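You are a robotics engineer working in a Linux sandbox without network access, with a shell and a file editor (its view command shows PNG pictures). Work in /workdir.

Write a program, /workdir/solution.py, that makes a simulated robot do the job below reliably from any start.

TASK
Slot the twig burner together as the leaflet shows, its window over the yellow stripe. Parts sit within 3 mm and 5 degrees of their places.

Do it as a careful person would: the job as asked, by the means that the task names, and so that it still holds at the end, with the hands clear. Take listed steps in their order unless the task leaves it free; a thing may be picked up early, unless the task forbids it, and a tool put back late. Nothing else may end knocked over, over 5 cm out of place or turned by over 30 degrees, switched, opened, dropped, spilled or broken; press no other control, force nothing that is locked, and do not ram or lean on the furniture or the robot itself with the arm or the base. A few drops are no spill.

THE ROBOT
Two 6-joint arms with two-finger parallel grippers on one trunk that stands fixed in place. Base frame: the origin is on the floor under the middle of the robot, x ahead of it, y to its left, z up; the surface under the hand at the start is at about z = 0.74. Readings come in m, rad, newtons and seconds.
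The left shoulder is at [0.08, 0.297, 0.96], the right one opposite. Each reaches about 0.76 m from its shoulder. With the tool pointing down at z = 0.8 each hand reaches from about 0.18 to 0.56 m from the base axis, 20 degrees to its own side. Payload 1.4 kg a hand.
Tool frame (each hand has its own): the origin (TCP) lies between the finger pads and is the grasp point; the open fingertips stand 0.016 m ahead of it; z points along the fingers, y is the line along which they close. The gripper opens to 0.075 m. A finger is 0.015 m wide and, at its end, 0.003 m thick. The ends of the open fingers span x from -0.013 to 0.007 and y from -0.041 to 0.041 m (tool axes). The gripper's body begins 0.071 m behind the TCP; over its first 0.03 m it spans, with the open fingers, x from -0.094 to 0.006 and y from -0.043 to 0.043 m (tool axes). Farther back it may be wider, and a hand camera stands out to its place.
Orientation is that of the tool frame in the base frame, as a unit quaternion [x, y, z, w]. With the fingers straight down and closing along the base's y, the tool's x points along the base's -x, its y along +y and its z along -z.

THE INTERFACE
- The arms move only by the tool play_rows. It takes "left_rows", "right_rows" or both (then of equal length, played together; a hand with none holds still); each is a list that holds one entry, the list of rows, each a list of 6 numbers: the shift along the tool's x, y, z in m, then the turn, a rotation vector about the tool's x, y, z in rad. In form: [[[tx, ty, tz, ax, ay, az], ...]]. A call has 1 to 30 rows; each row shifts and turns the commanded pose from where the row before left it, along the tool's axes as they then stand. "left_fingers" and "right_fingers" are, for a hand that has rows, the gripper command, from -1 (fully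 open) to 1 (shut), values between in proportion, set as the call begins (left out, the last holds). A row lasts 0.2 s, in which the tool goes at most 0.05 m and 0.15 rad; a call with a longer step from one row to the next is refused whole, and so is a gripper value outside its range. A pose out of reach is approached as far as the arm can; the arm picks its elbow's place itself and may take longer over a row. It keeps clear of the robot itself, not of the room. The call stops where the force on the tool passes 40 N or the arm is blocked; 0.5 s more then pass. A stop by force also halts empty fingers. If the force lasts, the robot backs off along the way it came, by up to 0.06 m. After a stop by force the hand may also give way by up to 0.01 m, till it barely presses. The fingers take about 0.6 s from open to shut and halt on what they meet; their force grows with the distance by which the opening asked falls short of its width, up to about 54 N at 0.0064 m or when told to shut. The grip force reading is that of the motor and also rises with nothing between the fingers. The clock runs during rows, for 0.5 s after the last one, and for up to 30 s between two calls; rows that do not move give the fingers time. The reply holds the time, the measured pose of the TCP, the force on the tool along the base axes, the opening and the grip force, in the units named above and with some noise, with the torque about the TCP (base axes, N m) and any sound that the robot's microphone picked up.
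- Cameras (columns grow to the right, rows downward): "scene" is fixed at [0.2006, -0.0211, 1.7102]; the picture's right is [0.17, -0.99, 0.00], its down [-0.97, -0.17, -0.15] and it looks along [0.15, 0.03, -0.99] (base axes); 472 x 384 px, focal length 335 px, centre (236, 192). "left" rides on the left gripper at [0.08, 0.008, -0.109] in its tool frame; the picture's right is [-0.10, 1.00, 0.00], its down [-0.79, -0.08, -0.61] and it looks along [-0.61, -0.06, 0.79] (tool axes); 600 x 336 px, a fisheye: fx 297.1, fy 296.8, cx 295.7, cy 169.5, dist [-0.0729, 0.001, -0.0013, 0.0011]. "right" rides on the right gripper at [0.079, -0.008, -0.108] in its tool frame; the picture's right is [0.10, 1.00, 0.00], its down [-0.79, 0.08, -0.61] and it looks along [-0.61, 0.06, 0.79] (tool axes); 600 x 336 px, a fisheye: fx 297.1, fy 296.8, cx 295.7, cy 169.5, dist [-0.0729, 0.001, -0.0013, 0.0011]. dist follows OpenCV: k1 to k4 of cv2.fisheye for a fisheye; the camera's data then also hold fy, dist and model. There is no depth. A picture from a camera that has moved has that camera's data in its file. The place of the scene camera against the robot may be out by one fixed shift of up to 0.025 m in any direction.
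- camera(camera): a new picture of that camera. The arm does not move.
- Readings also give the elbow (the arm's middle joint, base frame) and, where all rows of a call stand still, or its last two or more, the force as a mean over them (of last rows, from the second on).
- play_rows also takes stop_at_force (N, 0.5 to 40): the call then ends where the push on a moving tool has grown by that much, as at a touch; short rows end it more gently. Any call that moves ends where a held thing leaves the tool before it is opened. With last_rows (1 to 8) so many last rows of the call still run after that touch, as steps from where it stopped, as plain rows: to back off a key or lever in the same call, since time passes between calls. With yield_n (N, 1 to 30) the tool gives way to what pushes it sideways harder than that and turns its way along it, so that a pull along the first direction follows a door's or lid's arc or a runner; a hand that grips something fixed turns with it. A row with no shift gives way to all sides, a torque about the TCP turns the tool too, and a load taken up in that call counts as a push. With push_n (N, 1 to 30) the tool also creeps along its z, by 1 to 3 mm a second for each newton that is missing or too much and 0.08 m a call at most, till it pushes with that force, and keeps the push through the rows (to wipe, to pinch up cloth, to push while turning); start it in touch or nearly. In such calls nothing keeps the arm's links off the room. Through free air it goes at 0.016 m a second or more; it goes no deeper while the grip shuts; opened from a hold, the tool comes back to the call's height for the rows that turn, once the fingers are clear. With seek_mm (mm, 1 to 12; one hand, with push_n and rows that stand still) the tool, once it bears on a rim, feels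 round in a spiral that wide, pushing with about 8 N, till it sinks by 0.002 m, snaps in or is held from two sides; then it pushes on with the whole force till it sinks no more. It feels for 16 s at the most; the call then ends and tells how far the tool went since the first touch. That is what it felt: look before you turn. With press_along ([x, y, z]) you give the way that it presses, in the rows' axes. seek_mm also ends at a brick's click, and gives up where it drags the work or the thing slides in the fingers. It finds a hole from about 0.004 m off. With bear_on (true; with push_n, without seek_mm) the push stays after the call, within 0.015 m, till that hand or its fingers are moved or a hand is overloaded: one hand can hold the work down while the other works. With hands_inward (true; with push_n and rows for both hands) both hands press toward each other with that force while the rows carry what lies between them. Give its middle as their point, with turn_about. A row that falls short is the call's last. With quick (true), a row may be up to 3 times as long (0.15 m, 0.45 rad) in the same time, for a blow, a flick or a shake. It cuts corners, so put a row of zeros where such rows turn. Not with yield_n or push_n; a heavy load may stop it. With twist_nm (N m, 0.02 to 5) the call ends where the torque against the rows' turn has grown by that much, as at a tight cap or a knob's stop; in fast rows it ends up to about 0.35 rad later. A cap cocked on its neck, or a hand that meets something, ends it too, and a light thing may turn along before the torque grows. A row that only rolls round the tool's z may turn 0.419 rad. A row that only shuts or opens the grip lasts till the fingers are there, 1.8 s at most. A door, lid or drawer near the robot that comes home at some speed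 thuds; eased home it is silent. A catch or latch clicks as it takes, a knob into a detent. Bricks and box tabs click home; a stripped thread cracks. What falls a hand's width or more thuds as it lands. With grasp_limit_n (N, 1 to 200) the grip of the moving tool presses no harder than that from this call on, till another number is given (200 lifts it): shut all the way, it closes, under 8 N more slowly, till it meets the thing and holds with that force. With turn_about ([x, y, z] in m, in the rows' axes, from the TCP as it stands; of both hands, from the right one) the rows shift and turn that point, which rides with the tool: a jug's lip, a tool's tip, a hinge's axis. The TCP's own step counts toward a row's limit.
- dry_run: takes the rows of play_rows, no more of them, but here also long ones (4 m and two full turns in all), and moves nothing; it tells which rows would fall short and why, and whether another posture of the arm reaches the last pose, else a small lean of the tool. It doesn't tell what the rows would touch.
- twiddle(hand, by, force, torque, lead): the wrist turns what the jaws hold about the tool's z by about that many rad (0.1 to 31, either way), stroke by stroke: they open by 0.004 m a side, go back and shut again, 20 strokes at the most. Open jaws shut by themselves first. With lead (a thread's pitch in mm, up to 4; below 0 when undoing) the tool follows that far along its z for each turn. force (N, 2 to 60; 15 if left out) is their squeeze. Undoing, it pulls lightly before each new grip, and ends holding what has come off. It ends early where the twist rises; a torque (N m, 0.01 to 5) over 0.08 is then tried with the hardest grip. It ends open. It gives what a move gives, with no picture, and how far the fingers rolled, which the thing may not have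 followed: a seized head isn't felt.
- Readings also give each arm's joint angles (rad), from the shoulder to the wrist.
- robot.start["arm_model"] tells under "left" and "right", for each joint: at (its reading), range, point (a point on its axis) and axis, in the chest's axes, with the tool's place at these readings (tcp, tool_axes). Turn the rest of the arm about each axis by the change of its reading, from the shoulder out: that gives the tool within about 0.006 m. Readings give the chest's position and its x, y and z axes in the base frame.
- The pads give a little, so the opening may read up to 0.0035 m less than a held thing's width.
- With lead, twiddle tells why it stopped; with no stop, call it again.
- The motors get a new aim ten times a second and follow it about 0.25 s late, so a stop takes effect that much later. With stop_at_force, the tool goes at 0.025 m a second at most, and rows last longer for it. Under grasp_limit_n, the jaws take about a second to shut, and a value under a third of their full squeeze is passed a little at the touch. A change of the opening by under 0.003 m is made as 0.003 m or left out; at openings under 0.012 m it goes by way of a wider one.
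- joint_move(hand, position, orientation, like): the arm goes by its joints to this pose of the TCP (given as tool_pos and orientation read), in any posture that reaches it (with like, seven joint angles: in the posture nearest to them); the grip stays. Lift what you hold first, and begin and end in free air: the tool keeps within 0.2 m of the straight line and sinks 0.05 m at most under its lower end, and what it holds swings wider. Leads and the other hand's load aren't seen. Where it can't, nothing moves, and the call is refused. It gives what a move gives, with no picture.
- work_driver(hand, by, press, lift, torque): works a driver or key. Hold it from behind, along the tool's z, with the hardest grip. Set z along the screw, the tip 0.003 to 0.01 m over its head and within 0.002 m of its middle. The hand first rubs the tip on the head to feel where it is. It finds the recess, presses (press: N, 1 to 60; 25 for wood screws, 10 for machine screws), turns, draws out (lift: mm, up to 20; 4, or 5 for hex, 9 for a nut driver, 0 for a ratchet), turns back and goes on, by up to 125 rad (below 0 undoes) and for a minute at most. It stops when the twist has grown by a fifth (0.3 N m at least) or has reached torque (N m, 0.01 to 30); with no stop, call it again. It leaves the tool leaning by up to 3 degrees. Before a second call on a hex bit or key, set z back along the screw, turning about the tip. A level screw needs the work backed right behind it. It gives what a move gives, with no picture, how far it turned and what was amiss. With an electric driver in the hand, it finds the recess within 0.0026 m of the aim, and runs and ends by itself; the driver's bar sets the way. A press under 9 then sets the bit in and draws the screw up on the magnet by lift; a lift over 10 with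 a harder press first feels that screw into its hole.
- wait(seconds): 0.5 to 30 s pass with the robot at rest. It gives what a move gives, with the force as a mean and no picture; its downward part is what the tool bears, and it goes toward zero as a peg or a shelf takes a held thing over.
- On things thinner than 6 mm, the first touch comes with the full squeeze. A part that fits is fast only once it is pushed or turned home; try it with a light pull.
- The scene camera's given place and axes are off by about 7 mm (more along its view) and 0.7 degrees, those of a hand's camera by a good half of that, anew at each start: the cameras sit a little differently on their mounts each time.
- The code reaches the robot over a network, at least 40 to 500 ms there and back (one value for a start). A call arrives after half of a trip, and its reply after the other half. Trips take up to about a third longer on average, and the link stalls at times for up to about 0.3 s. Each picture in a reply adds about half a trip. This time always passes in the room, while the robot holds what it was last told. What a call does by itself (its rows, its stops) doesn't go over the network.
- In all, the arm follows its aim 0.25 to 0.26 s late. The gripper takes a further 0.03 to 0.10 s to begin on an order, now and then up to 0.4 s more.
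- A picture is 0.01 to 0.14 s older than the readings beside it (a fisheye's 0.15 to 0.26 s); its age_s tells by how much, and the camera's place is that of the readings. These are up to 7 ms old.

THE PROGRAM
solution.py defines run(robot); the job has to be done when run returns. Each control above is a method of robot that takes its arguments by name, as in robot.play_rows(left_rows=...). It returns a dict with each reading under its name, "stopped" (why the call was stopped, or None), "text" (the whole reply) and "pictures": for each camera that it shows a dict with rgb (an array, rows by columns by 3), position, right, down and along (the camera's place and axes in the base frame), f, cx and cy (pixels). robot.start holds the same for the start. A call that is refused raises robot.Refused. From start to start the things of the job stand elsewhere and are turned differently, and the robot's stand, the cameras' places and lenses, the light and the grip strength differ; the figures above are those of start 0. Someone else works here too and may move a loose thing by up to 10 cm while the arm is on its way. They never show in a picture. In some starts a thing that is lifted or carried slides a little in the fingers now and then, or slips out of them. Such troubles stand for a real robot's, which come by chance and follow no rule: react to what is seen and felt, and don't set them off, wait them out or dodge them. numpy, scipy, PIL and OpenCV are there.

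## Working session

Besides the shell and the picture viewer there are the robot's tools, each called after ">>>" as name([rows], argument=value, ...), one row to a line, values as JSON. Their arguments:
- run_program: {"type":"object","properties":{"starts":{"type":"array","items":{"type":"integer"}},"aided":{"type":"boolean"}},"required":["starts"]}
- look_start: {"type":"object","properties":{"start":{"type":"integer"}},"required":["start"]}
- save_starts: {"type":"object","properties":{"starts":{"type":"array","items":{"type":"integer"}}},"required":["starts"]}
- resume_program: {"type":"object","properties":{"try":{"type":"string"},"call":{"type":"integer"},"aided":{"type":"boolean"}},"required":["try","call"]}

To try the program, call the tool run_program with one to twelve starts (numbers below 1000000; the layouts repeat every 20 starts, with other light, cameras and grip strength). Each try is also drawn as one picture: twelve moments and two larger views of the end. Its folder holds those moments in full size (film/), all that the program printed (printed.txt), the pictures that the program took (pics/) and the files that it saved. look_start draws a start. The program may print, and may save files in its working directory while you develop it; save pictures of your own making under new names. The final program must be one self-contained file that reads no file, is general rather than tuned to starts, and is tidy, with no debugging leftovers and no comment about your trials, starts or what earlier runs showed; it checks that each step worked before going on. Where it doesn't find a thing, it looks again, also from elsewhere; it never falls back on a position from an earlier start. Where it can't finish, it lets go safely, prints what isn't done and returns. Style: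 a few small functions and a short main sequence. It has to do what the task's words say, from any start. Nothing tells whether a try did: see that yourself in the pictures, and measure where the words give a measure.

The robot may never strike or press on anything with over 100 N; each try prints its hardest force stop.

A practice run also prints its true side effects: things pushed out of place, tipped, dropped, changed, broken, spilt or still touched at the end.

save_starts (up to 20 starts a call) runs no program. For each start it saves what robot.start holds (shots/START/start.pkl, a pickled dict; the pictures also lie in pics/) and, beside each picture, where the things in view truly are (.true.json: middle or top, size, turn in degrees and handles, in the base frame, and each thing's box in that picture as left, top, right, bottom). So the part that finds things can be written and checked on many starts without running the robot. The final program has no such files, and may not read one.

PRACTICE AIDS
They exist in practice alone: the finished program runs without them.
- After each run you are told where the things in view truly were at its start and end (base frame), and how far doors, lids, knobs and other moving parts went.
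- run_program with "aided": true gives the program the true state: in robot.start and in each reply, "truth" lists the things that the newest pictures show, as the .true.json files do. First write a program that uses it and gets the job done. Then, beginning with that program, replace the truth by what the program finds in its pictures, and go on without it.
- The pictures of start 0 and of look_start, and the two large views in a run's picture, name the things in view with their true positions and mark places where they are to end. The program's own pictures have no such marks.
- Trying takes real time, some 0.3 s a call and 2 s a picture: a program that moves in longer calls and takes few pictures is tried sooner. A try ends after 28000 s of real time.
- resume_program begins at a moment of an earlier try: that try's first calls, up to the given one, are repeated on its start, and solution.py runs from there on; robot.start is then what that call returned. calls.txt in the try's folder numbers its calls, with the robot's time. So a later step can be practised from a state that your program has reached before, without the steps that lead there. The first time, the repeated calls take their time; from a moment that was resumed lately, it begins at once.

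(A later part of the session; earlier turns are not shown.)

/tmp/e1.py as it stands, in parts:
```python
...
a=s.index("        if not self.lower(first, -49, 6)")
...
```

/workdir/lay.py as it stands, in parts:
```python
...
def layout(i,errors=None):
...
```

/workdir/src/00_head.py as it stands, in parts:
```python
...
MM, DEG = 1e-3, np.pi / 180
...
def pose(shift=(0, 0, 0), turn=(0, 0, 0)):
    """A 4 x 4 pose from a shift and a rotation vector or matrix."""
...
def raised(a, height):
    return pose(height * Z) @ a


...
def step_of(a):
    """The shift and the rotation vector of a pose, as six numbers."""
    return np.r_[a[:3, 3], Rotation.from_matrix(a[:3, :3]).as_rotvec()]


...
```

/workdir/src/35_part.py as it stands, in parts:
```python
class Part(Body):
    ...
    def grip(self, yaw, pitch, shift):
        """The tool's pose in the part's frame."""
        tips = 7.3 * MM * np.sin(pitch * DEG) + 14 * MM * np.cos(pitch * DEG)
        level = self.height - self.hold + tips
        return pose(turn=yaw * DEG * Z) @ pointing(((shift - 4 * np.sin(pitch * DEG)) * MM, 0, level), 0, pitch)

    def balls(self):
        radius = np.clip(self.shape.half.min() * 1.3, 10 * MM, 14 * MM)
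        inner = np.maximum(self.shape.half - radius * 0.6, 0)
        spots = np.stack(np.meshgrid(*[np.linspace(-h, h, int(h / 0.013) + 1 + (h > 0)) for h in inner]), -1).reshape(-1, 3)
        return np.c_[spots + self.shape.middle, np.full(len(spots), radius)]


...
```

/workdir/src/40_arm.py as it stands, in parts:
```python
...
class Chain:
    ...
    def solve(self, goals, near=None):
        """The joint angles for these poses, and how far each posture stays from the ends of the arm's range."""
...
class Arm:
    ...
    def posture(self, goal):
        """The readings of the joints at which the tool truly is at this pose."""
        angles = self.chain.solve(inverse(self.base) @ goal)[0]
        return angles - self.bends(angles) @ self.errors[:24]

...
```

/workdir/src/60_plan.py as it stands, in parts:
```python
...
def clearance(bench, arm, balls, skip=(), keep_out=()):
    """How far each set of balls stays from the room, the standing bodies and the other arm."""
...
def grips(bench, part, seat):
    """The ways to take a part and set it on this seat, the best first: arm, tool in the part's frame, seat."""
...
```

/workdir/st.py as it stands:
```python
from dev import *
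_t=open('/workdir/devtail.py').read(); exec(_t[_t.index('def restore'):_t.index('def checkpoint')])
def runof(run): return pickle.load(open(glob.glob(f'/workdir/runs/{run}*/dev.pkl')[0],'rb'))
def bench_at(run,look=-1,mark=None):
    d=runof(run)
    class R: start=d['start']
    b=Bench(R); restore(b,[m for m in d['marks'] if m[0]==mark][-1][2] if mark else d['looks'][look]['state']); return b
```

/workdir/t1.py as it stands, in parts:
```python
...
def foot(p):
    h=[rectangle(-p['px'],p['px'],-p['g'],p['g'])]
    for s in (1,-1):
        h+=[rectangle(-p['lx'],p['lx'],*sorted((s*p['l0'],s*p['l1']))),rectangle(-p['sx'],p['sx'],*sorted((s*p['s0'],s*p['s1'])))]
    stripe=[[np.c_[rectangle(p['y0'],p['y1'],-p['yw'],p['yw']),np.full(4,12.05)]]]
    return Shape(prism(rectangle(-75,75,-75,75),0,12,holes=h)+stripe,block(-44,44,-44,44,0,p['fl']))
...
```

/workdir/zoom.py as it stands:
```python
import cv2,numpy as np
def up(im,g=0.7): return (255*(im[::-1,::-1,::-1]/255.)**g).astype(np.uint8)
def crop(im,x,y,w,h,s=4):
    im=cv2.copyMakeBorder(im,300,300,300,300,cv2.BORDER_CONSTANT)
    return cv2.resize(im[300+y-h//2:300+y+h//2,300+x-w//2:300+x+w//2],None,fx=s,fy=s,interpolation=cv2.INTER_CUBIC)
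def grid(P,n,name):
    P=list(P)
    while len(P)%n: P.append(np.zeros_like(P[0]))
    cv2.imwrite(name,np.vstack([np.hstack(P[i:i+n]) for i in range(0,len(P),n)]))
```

```bash
cd /workdir && python3 - <<'E'
from lay import *
b=layout(10); p=b.parts[0]
for o in b.bodies: print(o.name,step_of(o.pose)[[0,1,5]]*(1e3,1e3,1/DEG))
arm=b.arms[1]
for yaw in (0,180,90,270):
  for pitch in range(-20,61,10):
    t=p.pose@p.grip(yaw,pitch,0); q,r=arm.chain.solve(np.array([t,raised(t,.03)]))
    if r.min()>-0.5: print(yaw,pitch,r, {o.name:round(float(clearance(b,arm,np.delete(arm.balls(q,.04),np.arange(9,23),1),[x for x in b.bodies if x is not o]+[b.arms[0]]).min()*1e3)) for o in (b.leaflet,b.parts[1],b.parts[2],b.parts[7])})
E
python3 show.py 026_start50 0 s=2 raw=1 n=1
```

```text
foot plate [479.592  77.782   0.345]
leaflet [678.477 134.452   0.787]
liner comb [614.974 -75.746   2.36 ]
plate comb [530.502 249.153   2.776]
bar comb [334.14  213.965  -4.012]
fire grate [ 601.74  -186.82   -23.402]
left liner [614.174 -49.738   2.355]
right liner [ 616.396 -101.716    2.352]
right side plate [527.883 303.148   2.79 ]
left side plate [528.211 267.078   2.752]
plain plate [530.997 231.114   2.75 ]
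window plate [532.551 194.928   2.812]
flue top [ 436.666 -225.551   26.433]
lower pot bar [335.235 234.1    -4.006]
upper pot bar [332.709 194.112  -4.038]
0 20 [0.149 0.111] {'leaflet': 58, 'left liner': 53, 'right liner': 1, 'flue top': 71}
0 30 [0.493 0.458] {'leaflet': 63, 'left liner': 47, 'right liner': -5, 'flue top': 50}
0 40 [0.82  0.792] {'leaflet': 40, 'left liner': 40, 'right liner': -11, 'flue top': 29}
0 50 [0.994 0.994] {'leaflet': 16, 'left liner': 16, 'right liner': -14, 'flue top': 12}
0 60 [0.886 0.886] {'leaflet': -8, 'left liner': -8, 'right liner': -13, 'flue top': -8}
180 -20 [-0.378 -0.378] {'leaflet': 50, 'left liner': 32, 'right liner': -10, 'flue top': 34}
180 -10 [-0.391 -0.391] {'leaflet': 67, 'left liner': 34, 'right liner': -14, 'flue top': 53}
180 0 [-0.419 -0.419] {'leaflet': 80, 'left liner': 33, 'right liner': -11, 'flue top': 70}
90 20 [0.046 0.007] {'leaflet': 58, 'left liner': 44, 'right liner': -4, 'flue top': 83}
90 30 [0.277 0.241] {'leaflet': 63, 'left liner': 63, 'right liner': 13, 'flue top': 63}
90 40 [0.491 0.461] {'leaflet': 41, 'left liner': 41, 'right liner': 31, 'flue top': 41}
90 50 [0.685 0.666] {'leaflet': 17, 'left liner': 17, 'right liner': 17, 'flue top': 17}
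90 60 [0.615 0.615] {'leaflet': -8, 'left liner': -8, 'right liner': -8, 'flue top': -8}
270 -20 [0.012 0.012] {'leaflet': 49, 'left liner': 49, 'right liner': 34, 'flue top': 33}
270 -10 [-0.016 -0.016] {'leaflet': 67, 'left liner': 54, 'right liner': 17, 'flue top': 51}
270 0 [-0.057 -0.057] {'leaflet': 69, 'left liner': 31, 'right liner': 3, 'flue top': 69}
```

View /workdir/view/a.png

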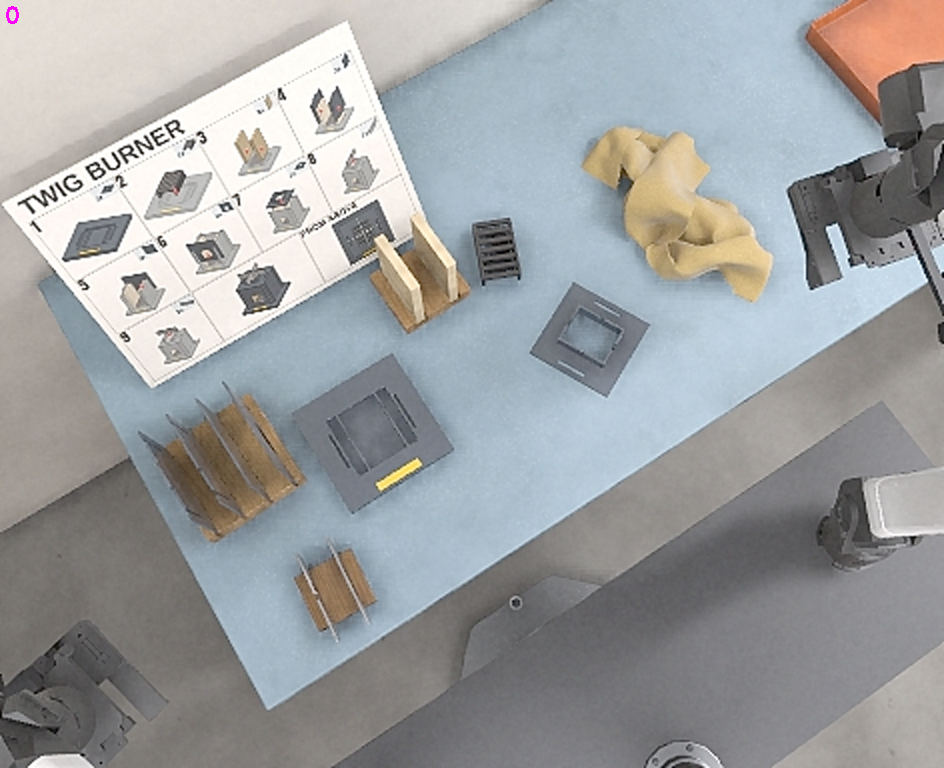

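```bash
cd /workdir && sed 's/  */ /g; s/\[ /\[/g' runs/026_start52/log.txt | grep . | sed -n '16,48p' | cut -c1-260
```

```text
look 4 r | foot plate ok n292 q0.79 d4.8/0.7 | fingers ok n106 q0.74 d0.0/0.0 | liner comb ok n111 q0.68 d1.0/0.2 | plate comb ok n158 q0.77 d0.3/0.1 | bar comb ok n55 q0.84 d0.4/0.1 | flue top ok n344 q0.77 d1.3/0.1 | fire grate ok n255 q0.76 d0.2/0.1 | left 
== mark pick fire grate call 13
 grip right (180, 15, 0, 0.16, 0.017)
look 5 r | foot plate ok n217 q0.84 d9.1/0.4 | fire grate ok n266 q0.73 d0.9/0.1 
 grip right (180, 15, 0, 0.15, 0.023)
look 6 r | fire grate ok n268 q0.72 d3.3/0.4 
look 7 r | fire grate ok n254 q0.69 d1.1/0.2 
look 8 r | foot plate ok n16 q0.86 d1.1/0.2 | fire grate ok n236 q0.71 d0.5/0.1 
 > gripped off [-146.9 30.1 -4. ] [0. -0. -7.5] sd [0.3 0.4 0.3] [0.1 0.1 0.2] F [-0. 0.2 0.1] w 0.0517 lag [0.2 -0.5 -0.9] tcp in part [1. 0.7 28.3] call 28
look 9 r | fire grate ok n230 q0.75 d1.1/0.5 
 > lifted off [146.9 -29. 29.3] [-0.2 0.3 172.3] sd [0.8 1. 0.9] [0.4 0.3 0.3] F [-0.8 -1.4 -2.9] w 0.0517 lag [-2.2 -4.6 -10.8] tcp in part [0.7 0. 27.7] call 31
look 10 r | foot plate ok n143 q0.83 d0.6/0.1 | fire grate ok n230 q0.76 d0.4/0.1 
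== mark fit fire grate call 34
look 11 l | foot plate ok n230 q0.81 d1.6/0.2 | fire grate ok n199 q0.71 d0.2/0.0 
look 12 r | foot plate ok n142 q0.83 d0.1/0.0 | fire grate ok n230 q0.77 d0.0/0.0 
 [-3. -3. -3.5 5. 4. ] [-2.7 -4.6 -3.5]
 [-3. -3. -3.9 5. 4. 0. 6. ] [-2.3 -2.5 -4.2]
 [-3 0 -9 5 4 0 2] [-2. -2.3 -5.4]
 [0. 0. -17.] [-1. -6.6 -8.9]
look 13 r | foot plate ok n152 q0.83 d1.2/0.1 | fire grate ok n219 q0.76 d0.1/0.3 
look 14 l | foot plate ok n222 q0.83 d0.2/0.0 | fire grate ok n208 q0.75 d0.1/0.0 
 > tried off [-0.4 -7.3 -0.2] [-0.7 0.1 0.1] sd [0.3 0.1 0.2] [0.2 0.2 0.1] F [-0.3 0.4 1.7] w 0.0517 lag [-4.2 -1.7 0.7] tcp in part [0.8 -0. 28. ] call 47
look 15 l | foot plate ok n264 q0.79 d0.1/0.0 | fire grate ok n222 q0.65 d0.2/0.1 
look 16 r | foot plate ok n148 q0.83 d0.6/0.1 | fire grate ok n264 q0.53 d0.7/0.1 
 > left off [-0.2 0.5 -0.4] [-0.1 0. 0. ] sd [0.3 0.2 0.3] [0.3 0.2 0.2] F [1.2 1. -0.3] w 0.0636 lag [-1.5 -1.2 -4.9] tcp in part [4.6 -1.8 69.4] call 52
== mark pick left liner call 53
 grip right (0, 30, 0, 0.31, 0.035)
look 17 r | foot plate ok n206 q0.74 d2.5/0.3 | left liner ok n59 q0.82 d1.7/0.6 
 grip right (0, 30, 0, 0.31, 0.036)
look 18 r | foot plate ok n15 q0.86 d2.3/0.3 | liner comb ok n23 q0.79 d1.2/0.1 | left liner ok n36 q0.83 d0.2/0.5 
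look 19 r | foot plate ok n18 q0.81 d2.1/0.3 | liner comb ok n29 q0.77 d0.5/0.0 | left liner ok n41 q0.84 d1.2/0.3 
look 20 r | foot plate ok n27 q0.83 d1.1/0.1 | liner comb ok n39 q0.60 d0.8/0.1 | left liner ok n51 q0.81 d1.4/0.1 
 > gripped off [102.5 -180.8 2. ] [0.1 0. -3.6] sd [0.9 0.6 0.4] [0.2 0.2 0.2] F [-1. -0.6 0.2] w 0.0126 lag [-1.6 0.6 1.7] tcp in part [-2.5 -0.6 106.9] call 74
```

```bash
cd /workdir && sed 's/  */ /g; s/\[ /\[/g' runs/026_start45/log.txt | grep . | sed -n '/mark fit fire/,/mark pick left liner/p; /mark fit right liner/,+3p' | cut -c1-200
```

```text
== mark fit fire grate call 30
look 11 r | foot plate ok n263 q0.79 d4.5/0.7 | fire grate ok n152 q0.71 d0.5/0.0 
look 12 l | foot plate ok n143 q0.82 d0.1/0.0 | fire grate ok n232 q0.77 d0.0/0.0 
 [-3. -3. -3.5 5. 4. ] [-3.1 -3.8 -3.6]
 [-3. -3. -3.9 5. 4. 0. 6. ] [-2.8 0.4 -3.9]
 [-3 0 -9 5 4 0 2] [-5.1 -0.4 -6.4]
 [0. 0. -17.] [-6.7 -5.3 -2.5]
look 13 l | foot plate ok n149 q0.79 d1.8/0.2 | fire grate ok n232 q0.75 d0.2/0.0 
 > missed off [-1.5 4.4 11.9] [-0.2 -0. -0.4] sd [0.3 0.2 0.3] [0.2 0.2 0.2] F [1.1 -0.9 -2.1] w 0.0517 lag [-4. 0.4 -8.6] tcp in part [1.4 -0.1 26.2] call 43
look 14 r | foot plate ok n197 q0.77 d0.3/0.0 | fire grate ok n161 q0.68 d0.2/0.1 
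look 15 l | foot plate ok n149 q0.80 d0.0/0.0 | fire grate ok n232 q0.75 d0.0/0.0 
 [-3. -3. -3.5 5. 4. ] [-6. -5.8 -2.5]
 [-3. -3. -3.9 5. 4. 0. 6. ] [-5.5 -1.3 -2.8]
 [-3 0 -9 5 4 0 2] [-5.7 -0.5 -6.7]
 [0. 0. -17.] [-0.3 -6.2 -8.7]
look 16 l | foot plate ok n163 q0.81 d1.0/0.1 | fire grate ok n222 q0.76 d0.1/0.2 
look 17 r | foot plate ok n165 q0.80 d0.2/0.0 | fire grate ok n139 q0.71 d0.1/0.1 
 > tried off [0.5 7.2 0.2] [0.5 -0.3 -0.2] sd [0.2 0.2 0.2] [0.2 0.2 0.1] F [-2.3 0.4 3.9] w 0.0517 lag [-7.7 0.4 2.7] tcp in part [1.3 -0.1 26.1] call 55
look 18 r | foot plate ok n190 q0.71 d0.0/0.0 | fire grate ok n191 q0.71 d0.8/0.1 
look 19 l | foot plate ok n168 q0.78 d1.0/0.1 | fire grate ok n256 q0.57 d0.7/0.1 
 > left off [0. 0.8 -0.6] [0. 0.1 0. ] sd [0.2 0.2 0.2] [0.2 0.2 0.2] F [0.7 0.4 -0.8] w 0.0637 lag [-2.6 -0.4 -2.7] tcp in part [5.6 3.4 70.8] call 60
== mark pick left liner call 61
== mark fit right liner call 133
look 38 l | foot plate ok n206 q0.71 d1.8/0.2 | right liner ok n82 q0.81 d1.4/0.1 | fire grate ok n117 q0.56 d0.1/0.0 | left liner ok n38 q0.84 d0.1/0.0 
look 39 r | foot plate ok n78 q0.68 d0.0/0.0 | right liner ok n60 q0.74 d0.0/0.0 | fire grate ok n252 q0.54 d0.4/0.0 | left liner ok n75 q0.83 d0.3/0.2 
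 [-3. -3. -3.5 5. 4. ] [-3.7 0.2 0.7]
```

```bash
cd /workdir && cat > fa <<'E'
#!/usr/bin/env python3
"""fa RUN part-substring: the course of each fitting attempt"""
import sys,glob,re
for d in sorted(glob.glob(f'/workdir/runs/{sys.argv[1]}*'),key=lambda d:int(d.split('start')[1])):
    on=False;row=[];n=0
    for l in open(d+'/log.txt'):
        if l.startswith('== mark'): on=sys.argv[2] in l and 'fit' in l; name=l.split()[3][0]; n=0
        elif on and l.startswith('     ') and '[' in l:
            v=re.findall(r'\[([^]]*)\]',l); o=[float(x) for x in v[-1].split()]
            row.append((l.split()[0][0] if l.split()[0][0].isalpha() else '')+'%.0f,%.0f,%.0f'%tuple(o))
        elif on and 'leans' in l: row.append('L%.1f/%.1f'%tuple(float(x) for x in l.split()[1:3]))
        elif on and ('> missed' in l or '> left' in l):
            n+=1
            if n<=int(sys.argv[3] if len(sys.argv)>3 else 3): print(d.split('start')[1],name,' '.join(row).replace('-0,','0,'),l.split()[1].upper()[0])
            row=[]
E
chmod +x fa; ./fa 026 grate; ./fa 026 liner 1; ./fa 026 side
```

```text
42 f -3,-3,-3 -3,0,-5 -3,0,-6 -1,0,-9 L
43 f -2,-3,-3 -2,0,-4 -2,0,-7 1,-2,-3 M
43 f -5,-4,-2 -4,-1,-4 -4,-1,-5 1,-4,-4 M
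45 f -3,-4,-4 -3,0,-4 -5,0,-6 -7,-5,-2 M
45 f -6,-6,-2 -6,-1,-3 -6,0,-7 0,-6,-9 L
46 f -4,-3,-3 -3,1,-5 -4,1,-6 0,0,-8 L
47 f -3,-4,-3 -3,0,-3 -3,1,-7 0,0,-8 L
48 f -4,-5,-4 -3,0,-4 -4,0,-7 0,0,-8 L
49 f -3,-3,-3 -2,0,-4 -3,0,-6 -1,-1,-8 L
51 f -2,-2,-5 -2,1,-4 -3,1,-6 0,0,-8 L
52 f -3,-5,-4 -2,-2,-4 -2,-2,-5 -1,-7,-9 L
53 f -4,-3,-5 -3,1,-5 -4,0,-6 -1,1,-9 L
42 l -4,-1,-2 -4,0,-2 -4,0,-2 -3,3,-6 -6,1,-6 -1,0,-9 L
42 r -4,-4,-0 -4,-4,-0 -5,-1,0 -6,1,-1 -6,2,-1 -4,-1,-5 0,0,-7 L
45 l -7,-6,-1 -7,-4,-2 -7,0,-2 -8,2,-2 -8,3,-2 -7,1,-6 -3,1,-9 L
45 r -4,0,1 -4,0,1 -4,2,0 -4,3,0 -5,4,1 -5,4,0 -3,0,0 M
46 l -4,-3,-2 -3,-3,-2 -3,-2,-2 -3,-1,-2 -2,2,-6 -5,0,-6 -1,-1,-9 L
46 r -4,-4,-1 -4,-4,-2 -5,-1,-2 -6,2,-2 -7,3,-2 -5,0,-6 -2,0,-9 L
47 l -4,-2,-1 -4,-2,-1 -5,1,-5 -5,1,-4 -2,0,-8 L
47 r -5,-4,-1 -5,-4,-1 -7,-2,-1 -7,2,-1 -8,2,-2 -8,3,-2 -7,-1,-6 -2,0,-7 L
49 l -6,-3,-1 -5,-2,-2 -4,0,-5 -4,0,-5 0,0,-8 L
49 r -5,-4,-1 -5,-3,-2 -6,-3,-2 -7,2,-3 -6,0,-7 -2,2,-8 L
51 l -3,-4,-1 -3,-4,-2 -3,-1,-5 -3,-1,-8 -2,-2,-8 L
51 r -4,-5,-1 -5,-4,-1 -5,-3,-2 -6,1,-2 -5,0,-7 -3,0,-9 L
52 l -4,2,0 -4,2,0 -4,2,0 -4,3,0 -4,3,0 -4,3,-0 -5,1,-1 M
53 l -4,-2,-0 -5,0,-5 -8,-1,-6 -2,0,-8 L
53 r -3,-5,-1 -5,-3,-2 -6,-2,-2 -6,0,-1 -8,2,-2 -8,3,-2 -6,0,-6 -2,0,-8 L
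42 r -3,-4,1 -3,-3,0 -3,-1,1 -2,0,0 -2,1,-0 -2,6,-3 M
42 r -3,-3,1 -4,0,0 -3,1,-3 -5,0,-3 0,0,-7 L
42 l -4,-5,1 -4,-4,1 -4,-3,1 -5,-2,1 -6,3,-1 -5,0,-3 -1,-1,-7 L
46 r -4,-2,1 -4,-2,1 -4,-1,1 -3,2,1 -2,4,-3 -3,2,-3 0,1,-7 L
46 l -3,-3,1 -3,-3,1 -5,1,0 -5,2,-3 -5,0,-3 -3,-1,-1 M
46 l -5,-4,1 -5,-3,1 -5,-3,1 -6,2,0 -6,4,-2 -6,0,-3 0,0,-7 L
47 r -5,-3,-0 -5,-2,-0 -4,-2,-0 -5,3,-3 -6,1,-3 -1,1,-8 L
47 l -5,-5,1 -5,-4,1 -5,-3,1 -5,2,0 -6,3,-2 -5,-1,-3 0,-1,-7 L
49 r -4,-2,1 -4,0,1 -3,1,1 -2,2,-3 -2,1,-3 -1,1,-7 L
49 l -5,-4,1 -5,-4,1 -5,-2,1 -7,3,0 -6,4,-1 -7,0,-2 -4,-1,-0 M
49 l -5,-4,1 -6,-4,1 -6,-3,1 -6,3,-1 -5,-1,-3 0,-1,-7 L
51 r -4,-2,1 -4,-1,0 -4,1,0 -4,2,0 -3,4,0 -3,8,-3 M
51 r -5,-2,1 -5,-2,1 -4,0,1 -3,2,-2 -4,1,-3 -2,1,-8 L
51 l -3,-4,0 -3,-3,0 -3,-2,0 -5,2,-0 -4,3,-3 -4,0,-3 0,-1,-7 L
53 r -4,-2,1 -4,-2,1 -4,-1,0 -4,1,-0 -3,6,-2 M
53 r -3,-4,0 -3,-4,0 -3,-4,0 -3,1,-2 -4,0,-3 -1,-2,-7 L
53 l -5,-4,0 -5,-4,0 -5,-3,0 -5,-2,0 -5,3,-2 -4,0,-3 -2,-2,-8 L
```

```bash
cd /workdir && ./fa 026 plain;  ./fa 026 window 2; ./fa 026 flue; ./fa 026 bar
```

```text
42 p L-46.7/50.7 s2,0,4 l2,-1,-8 l3,0,-21 l4,0,-32 l3,0,-46 s3,0,-51 l4,0,-60 s3,1,-60 l2,3,-50 l6,2,-52 s6,2,-65 l4,1,-57 l5,1,-56 s1,0,-64 l-1,0,-56 l-8,1,-62 l-7,1,-73 l-6,0,-98 l-5,0,-103 l-5,0,-107 l-3,-1,-107 M
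42 p L41.7/-50.8 s2,0,5 l3,0,-6 l3,1,-22 l2,0,-32 l2,1,-48 s3,0,-52 l1,1,-52 l0,1,-53 s4,0,-56 l2,0,-61 s5,1,-59 l4,0,-63 l0,1,-74 l-1,0,-86 l-1,1,-99 l-1,1,-105 l-3,0,-107 M
42 p L41.0/-54.4 s7,1,5 l6,0,-7 l6,0,-20 l6,0,-31 l5,0,-49 s6,0,-51 l6,0,-59 s7,0,-61 l6,0,-66 l2,0,-72 l1,0,-86 l0,0,-99 l-1,0,-109 l-2,0,-110 L
47 p L47.8/-47.9 s0,1,5 l0,1,-7 l-1,1,-18 l-2,1,-29 l-1,1,-35 l-1,1,-46 s0,0,-52 l0,0,-58 l0,0,-61 s0,0,-61 l1,0,-63 l0,0,-75 l-1,0,-91 l-1,0,-97 l-1,0,-101 l-1,0,-111 L
49 p L46.2/-49.7 s2,-1,3 l1,2,-9 l3,0,-20 l2,3,-28 l3,-1,-39 l1,2,-45 s2,1,-49 l1,2,-58 l2,-1,-64 s1,0,-63 l3,1,-60 l1,-1,-64 l0,1,-73 l1,-1,-88 l-2,1,-97 l0,0,-115 L
51 p L-47.8/48.2 s0,0,3 l0,-1,-14 l1,0,-21 l1,1,-25 l3,1,-32 l4,1,-45 s3,0,-52 l2,0,-55 l2,0,-56 s-4,0,-53 l-4,1,-55 l-4,1,-57 s-1,-1,-52 l2,0,-56 l2,0,-57 M
51 p L-47.8/54.4 s6,0,4 l6,0,-7 l6,0,-23 l7,0,-33 l7,0,-47 s6,0,-50 l8,0,-62 s0,0,-60 l-1,0,-66 l0,0,-70 l-1,-1,-77 l0,-1,-87 l0,0,-100 l1,0,-108 l1,0,-109 L
53 p L-48.0/48.1 s0,0,6 l0,-1,-6 l0,0,-24 l0,0,-27 l1,0,-28 M
53 p L48.1/-48.2 s0,-1,4 l-1,0,-10 l-1,0,-21 l0,0,-32 l0,0,-48 s2,0,-51 l0,0,-53 l-1,1,-54 s0,0,-50 l0,0,-54 l0,0,-55 s3,0,-46 l2,0,-51 l2,0,-53 l-3,1,-54 M
53 p L48.1/-48.2 s0,0,4 l0,0,-7 l0,0,-21 l0,0,-32 l0,0,-43 l0,0,-46 s0,-1,-52 l0,0,-59 s0,0,-62 l-1,0,-61 l0,0,-64 l0,0,-74 l0,0,-90 l0,0,-99 l0,1,-109 l0,1,-109 L
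42 w L48.0/-48.1 s0,0,4 l0,0,-9 l0,-2,-13 l0,-2,-16 M
42 w L47.1/-49.0 s0,0,4 l0,0,-8 l0,0,-20 l1,0,-33 l1,0,-44 s1,0,-51 l1,0,-61 s1,0,-61 l0,0,-68 l0,0,-73 l0,0,-86 l0,0,-100 l0,0,-110 l0,0,-110 L
47 w L47.9/-48.3 s0,0,4 l1,-1,-10 l1,-1,-22 l0,-1,-37 l-1,-1,-43 l0,-1,-49 s0,-1,-50 l0,-1,-57 l0,-1,-61 s0,-1,-61 l-1,-1,-68 l0,0,-74 l0,0,-86 l0,0,-99 l0,0,-110 L
49 w L46.4/-49.4 s1,0,4 l1,1,-5 l0,1,-9 l0,0,-18 l0,0,-22 l0,0,-34 l0,0,-47 s2,0,-51 l2,-1,-56 l-1,0,-56 s0,0,-52 l-2,0,-62 s1,0,-62 l3,0,-56 l-3,-2,-58 s5,0,-63 l6,0,-56 l1,-2,-57 s4,2,-64 l4,1,-56 l1,0,-56 M
49 w L46.3/-49.5 s2,0,5 l1,-1,-7 l1,-1,-18 l1,-1,-33 l0,-1,-46 s1,-1,-51 l1,-1,-54 l-1,-1,-56 s1,0,-52 l0,0,-56 l0,0,-56 s4,0,-50 l3,-1,-59 s2,0,-61 l-1,0,-56 l-1,0,-56 s-3,-2,-59 l0,-1,-60 l2,-1,-59 s3,-1,-65 l5,0,-56 l4,0,-57 M
51 w L48.2/-48.3 s0,0,3 l0,1,-10 l1,1,-22 l1,0,-32 l1,0,-46 s0,0,-50 l-1,0,-62 s-1,0,-62 l-1,0,-65 l-1,0,-73 l0,0,-88 l-1,0,-98 l-1,0,-110 L
53 w L47.9/-48.3 s1,-1,3 l0,-2,-7 l0,-1,-17 l0,-1,-18 M
53 w L47.9/-48.8 s1,-1,4 l1,0,-8 l1,0,-20 l-1,0,-28 l1,0,-39 l0,0,-46 s2,0,-53 l1,0,-59 s0,0,-62 l-1,1,-67 l-1,0,-74 l0,0,-86 l0,0,-100 l0,0,-110 L
42 f s0,0,2 l0,-1,0 l0,-1,-0 s-1,1,2 l-1,0,1 l-1,0,1 s0,-1,0 l0,-2,0 l0,-2,-0 s2,3,1 l1,2,0 l1,2,-0 s-1,-2,0 l-1,-2,-0 l-1,-2,-1 M
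42 f s0,-1,2 l-1,-2,1 l-1,-2,0 s0,1,-1 l0,2,-4 l0,1,-6 l0,1,-6 L
47 f s1,0,3 l0,0,-2 l0,0,-4 l0,-1,-6 L
51 f s0,0,3 l-1,-1,1 l-1,0,0 s2,1,-0 l0,0,-6 l0,0,-6 l0,0,-7 L
42 l s0,0,3 l-1,0,-4 l0,-1,-14 L
42 u s0,0,3 l-1,1,-4 l-1,0,-13 l0,1,-27 l0,0,-32 l0,0,-34 L
47 l s0,0,1 l0,0,-7 l0,0,-14 L
47 u s0,0,3 l-1,1,-4 l0,0,-10 l0,0,-14 l1,1,-24 l1,1,-35 L
51 l s0,0,2 l0,0,-4 l0,0,-12 l0,0,-14 L
51 u s0,0,3 l0,0,-7 l0,0,-16 l0,1,-26 l0,1,-34 L
```

```bash
cd /workdir && tail -12 runs/026_start46/log.txt | cut -c1-250; python3 - <<'E'
from st import *
d=runof('026_start46'); b=bench_at('026_start46',look=-1); a=b.arms[0]
print(a.angles, a.errors[:6], (a.chain.solve(a.aim,a.angles)[0]))
p=b.parts[5]; w=grips(b,p,b.foot.pose@p.seat)[0]; print(w[0].side,w[3]); print(w[0].posture(raised(p.pose@w[1],.041)))
E
```

```text
  grip left (0, 40, 0, 0.28, 0.033)

look 69 l | foot plate ok n13 q0.81 d0.4/0.0 | plate comb ok n143 q0.82 d0.5/0.1 | plain plate ok n99 q0.80 d0.4/0.1 
  grip left (0, 40, 0, 0.28, 0.033)
  ! 251 play_rows left hand out of reach, approached as far as the arm can: row 2 (row 2: joint 6 at its end (1 is at the shoulder); short by 0.004 m and 0.07 rad)
  File "solution.py", line 1409, in run
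  File "solution.py", line 1337, in run
  File "solution.py", line 1325, in assemble
  File "solution.py", line 1244, in pick
  File "solution.py", line 1208, in take
  File "solution.py", line 959, in go
<run_path>.Trouble: the left arm was stopped on its way
[ 0.12  0.83  0.97  1.32  1.58 -4.4 ] [-0.01  0.   -0.    0.01 -0.01  0.05] [ 0.11  0.84  0.95  1.34  1.58 -4.4 ]
left (0, 40, 0, 0.28, 0.033)
[0.34 0.49 1.65 0.36 1.9  0.36]
```

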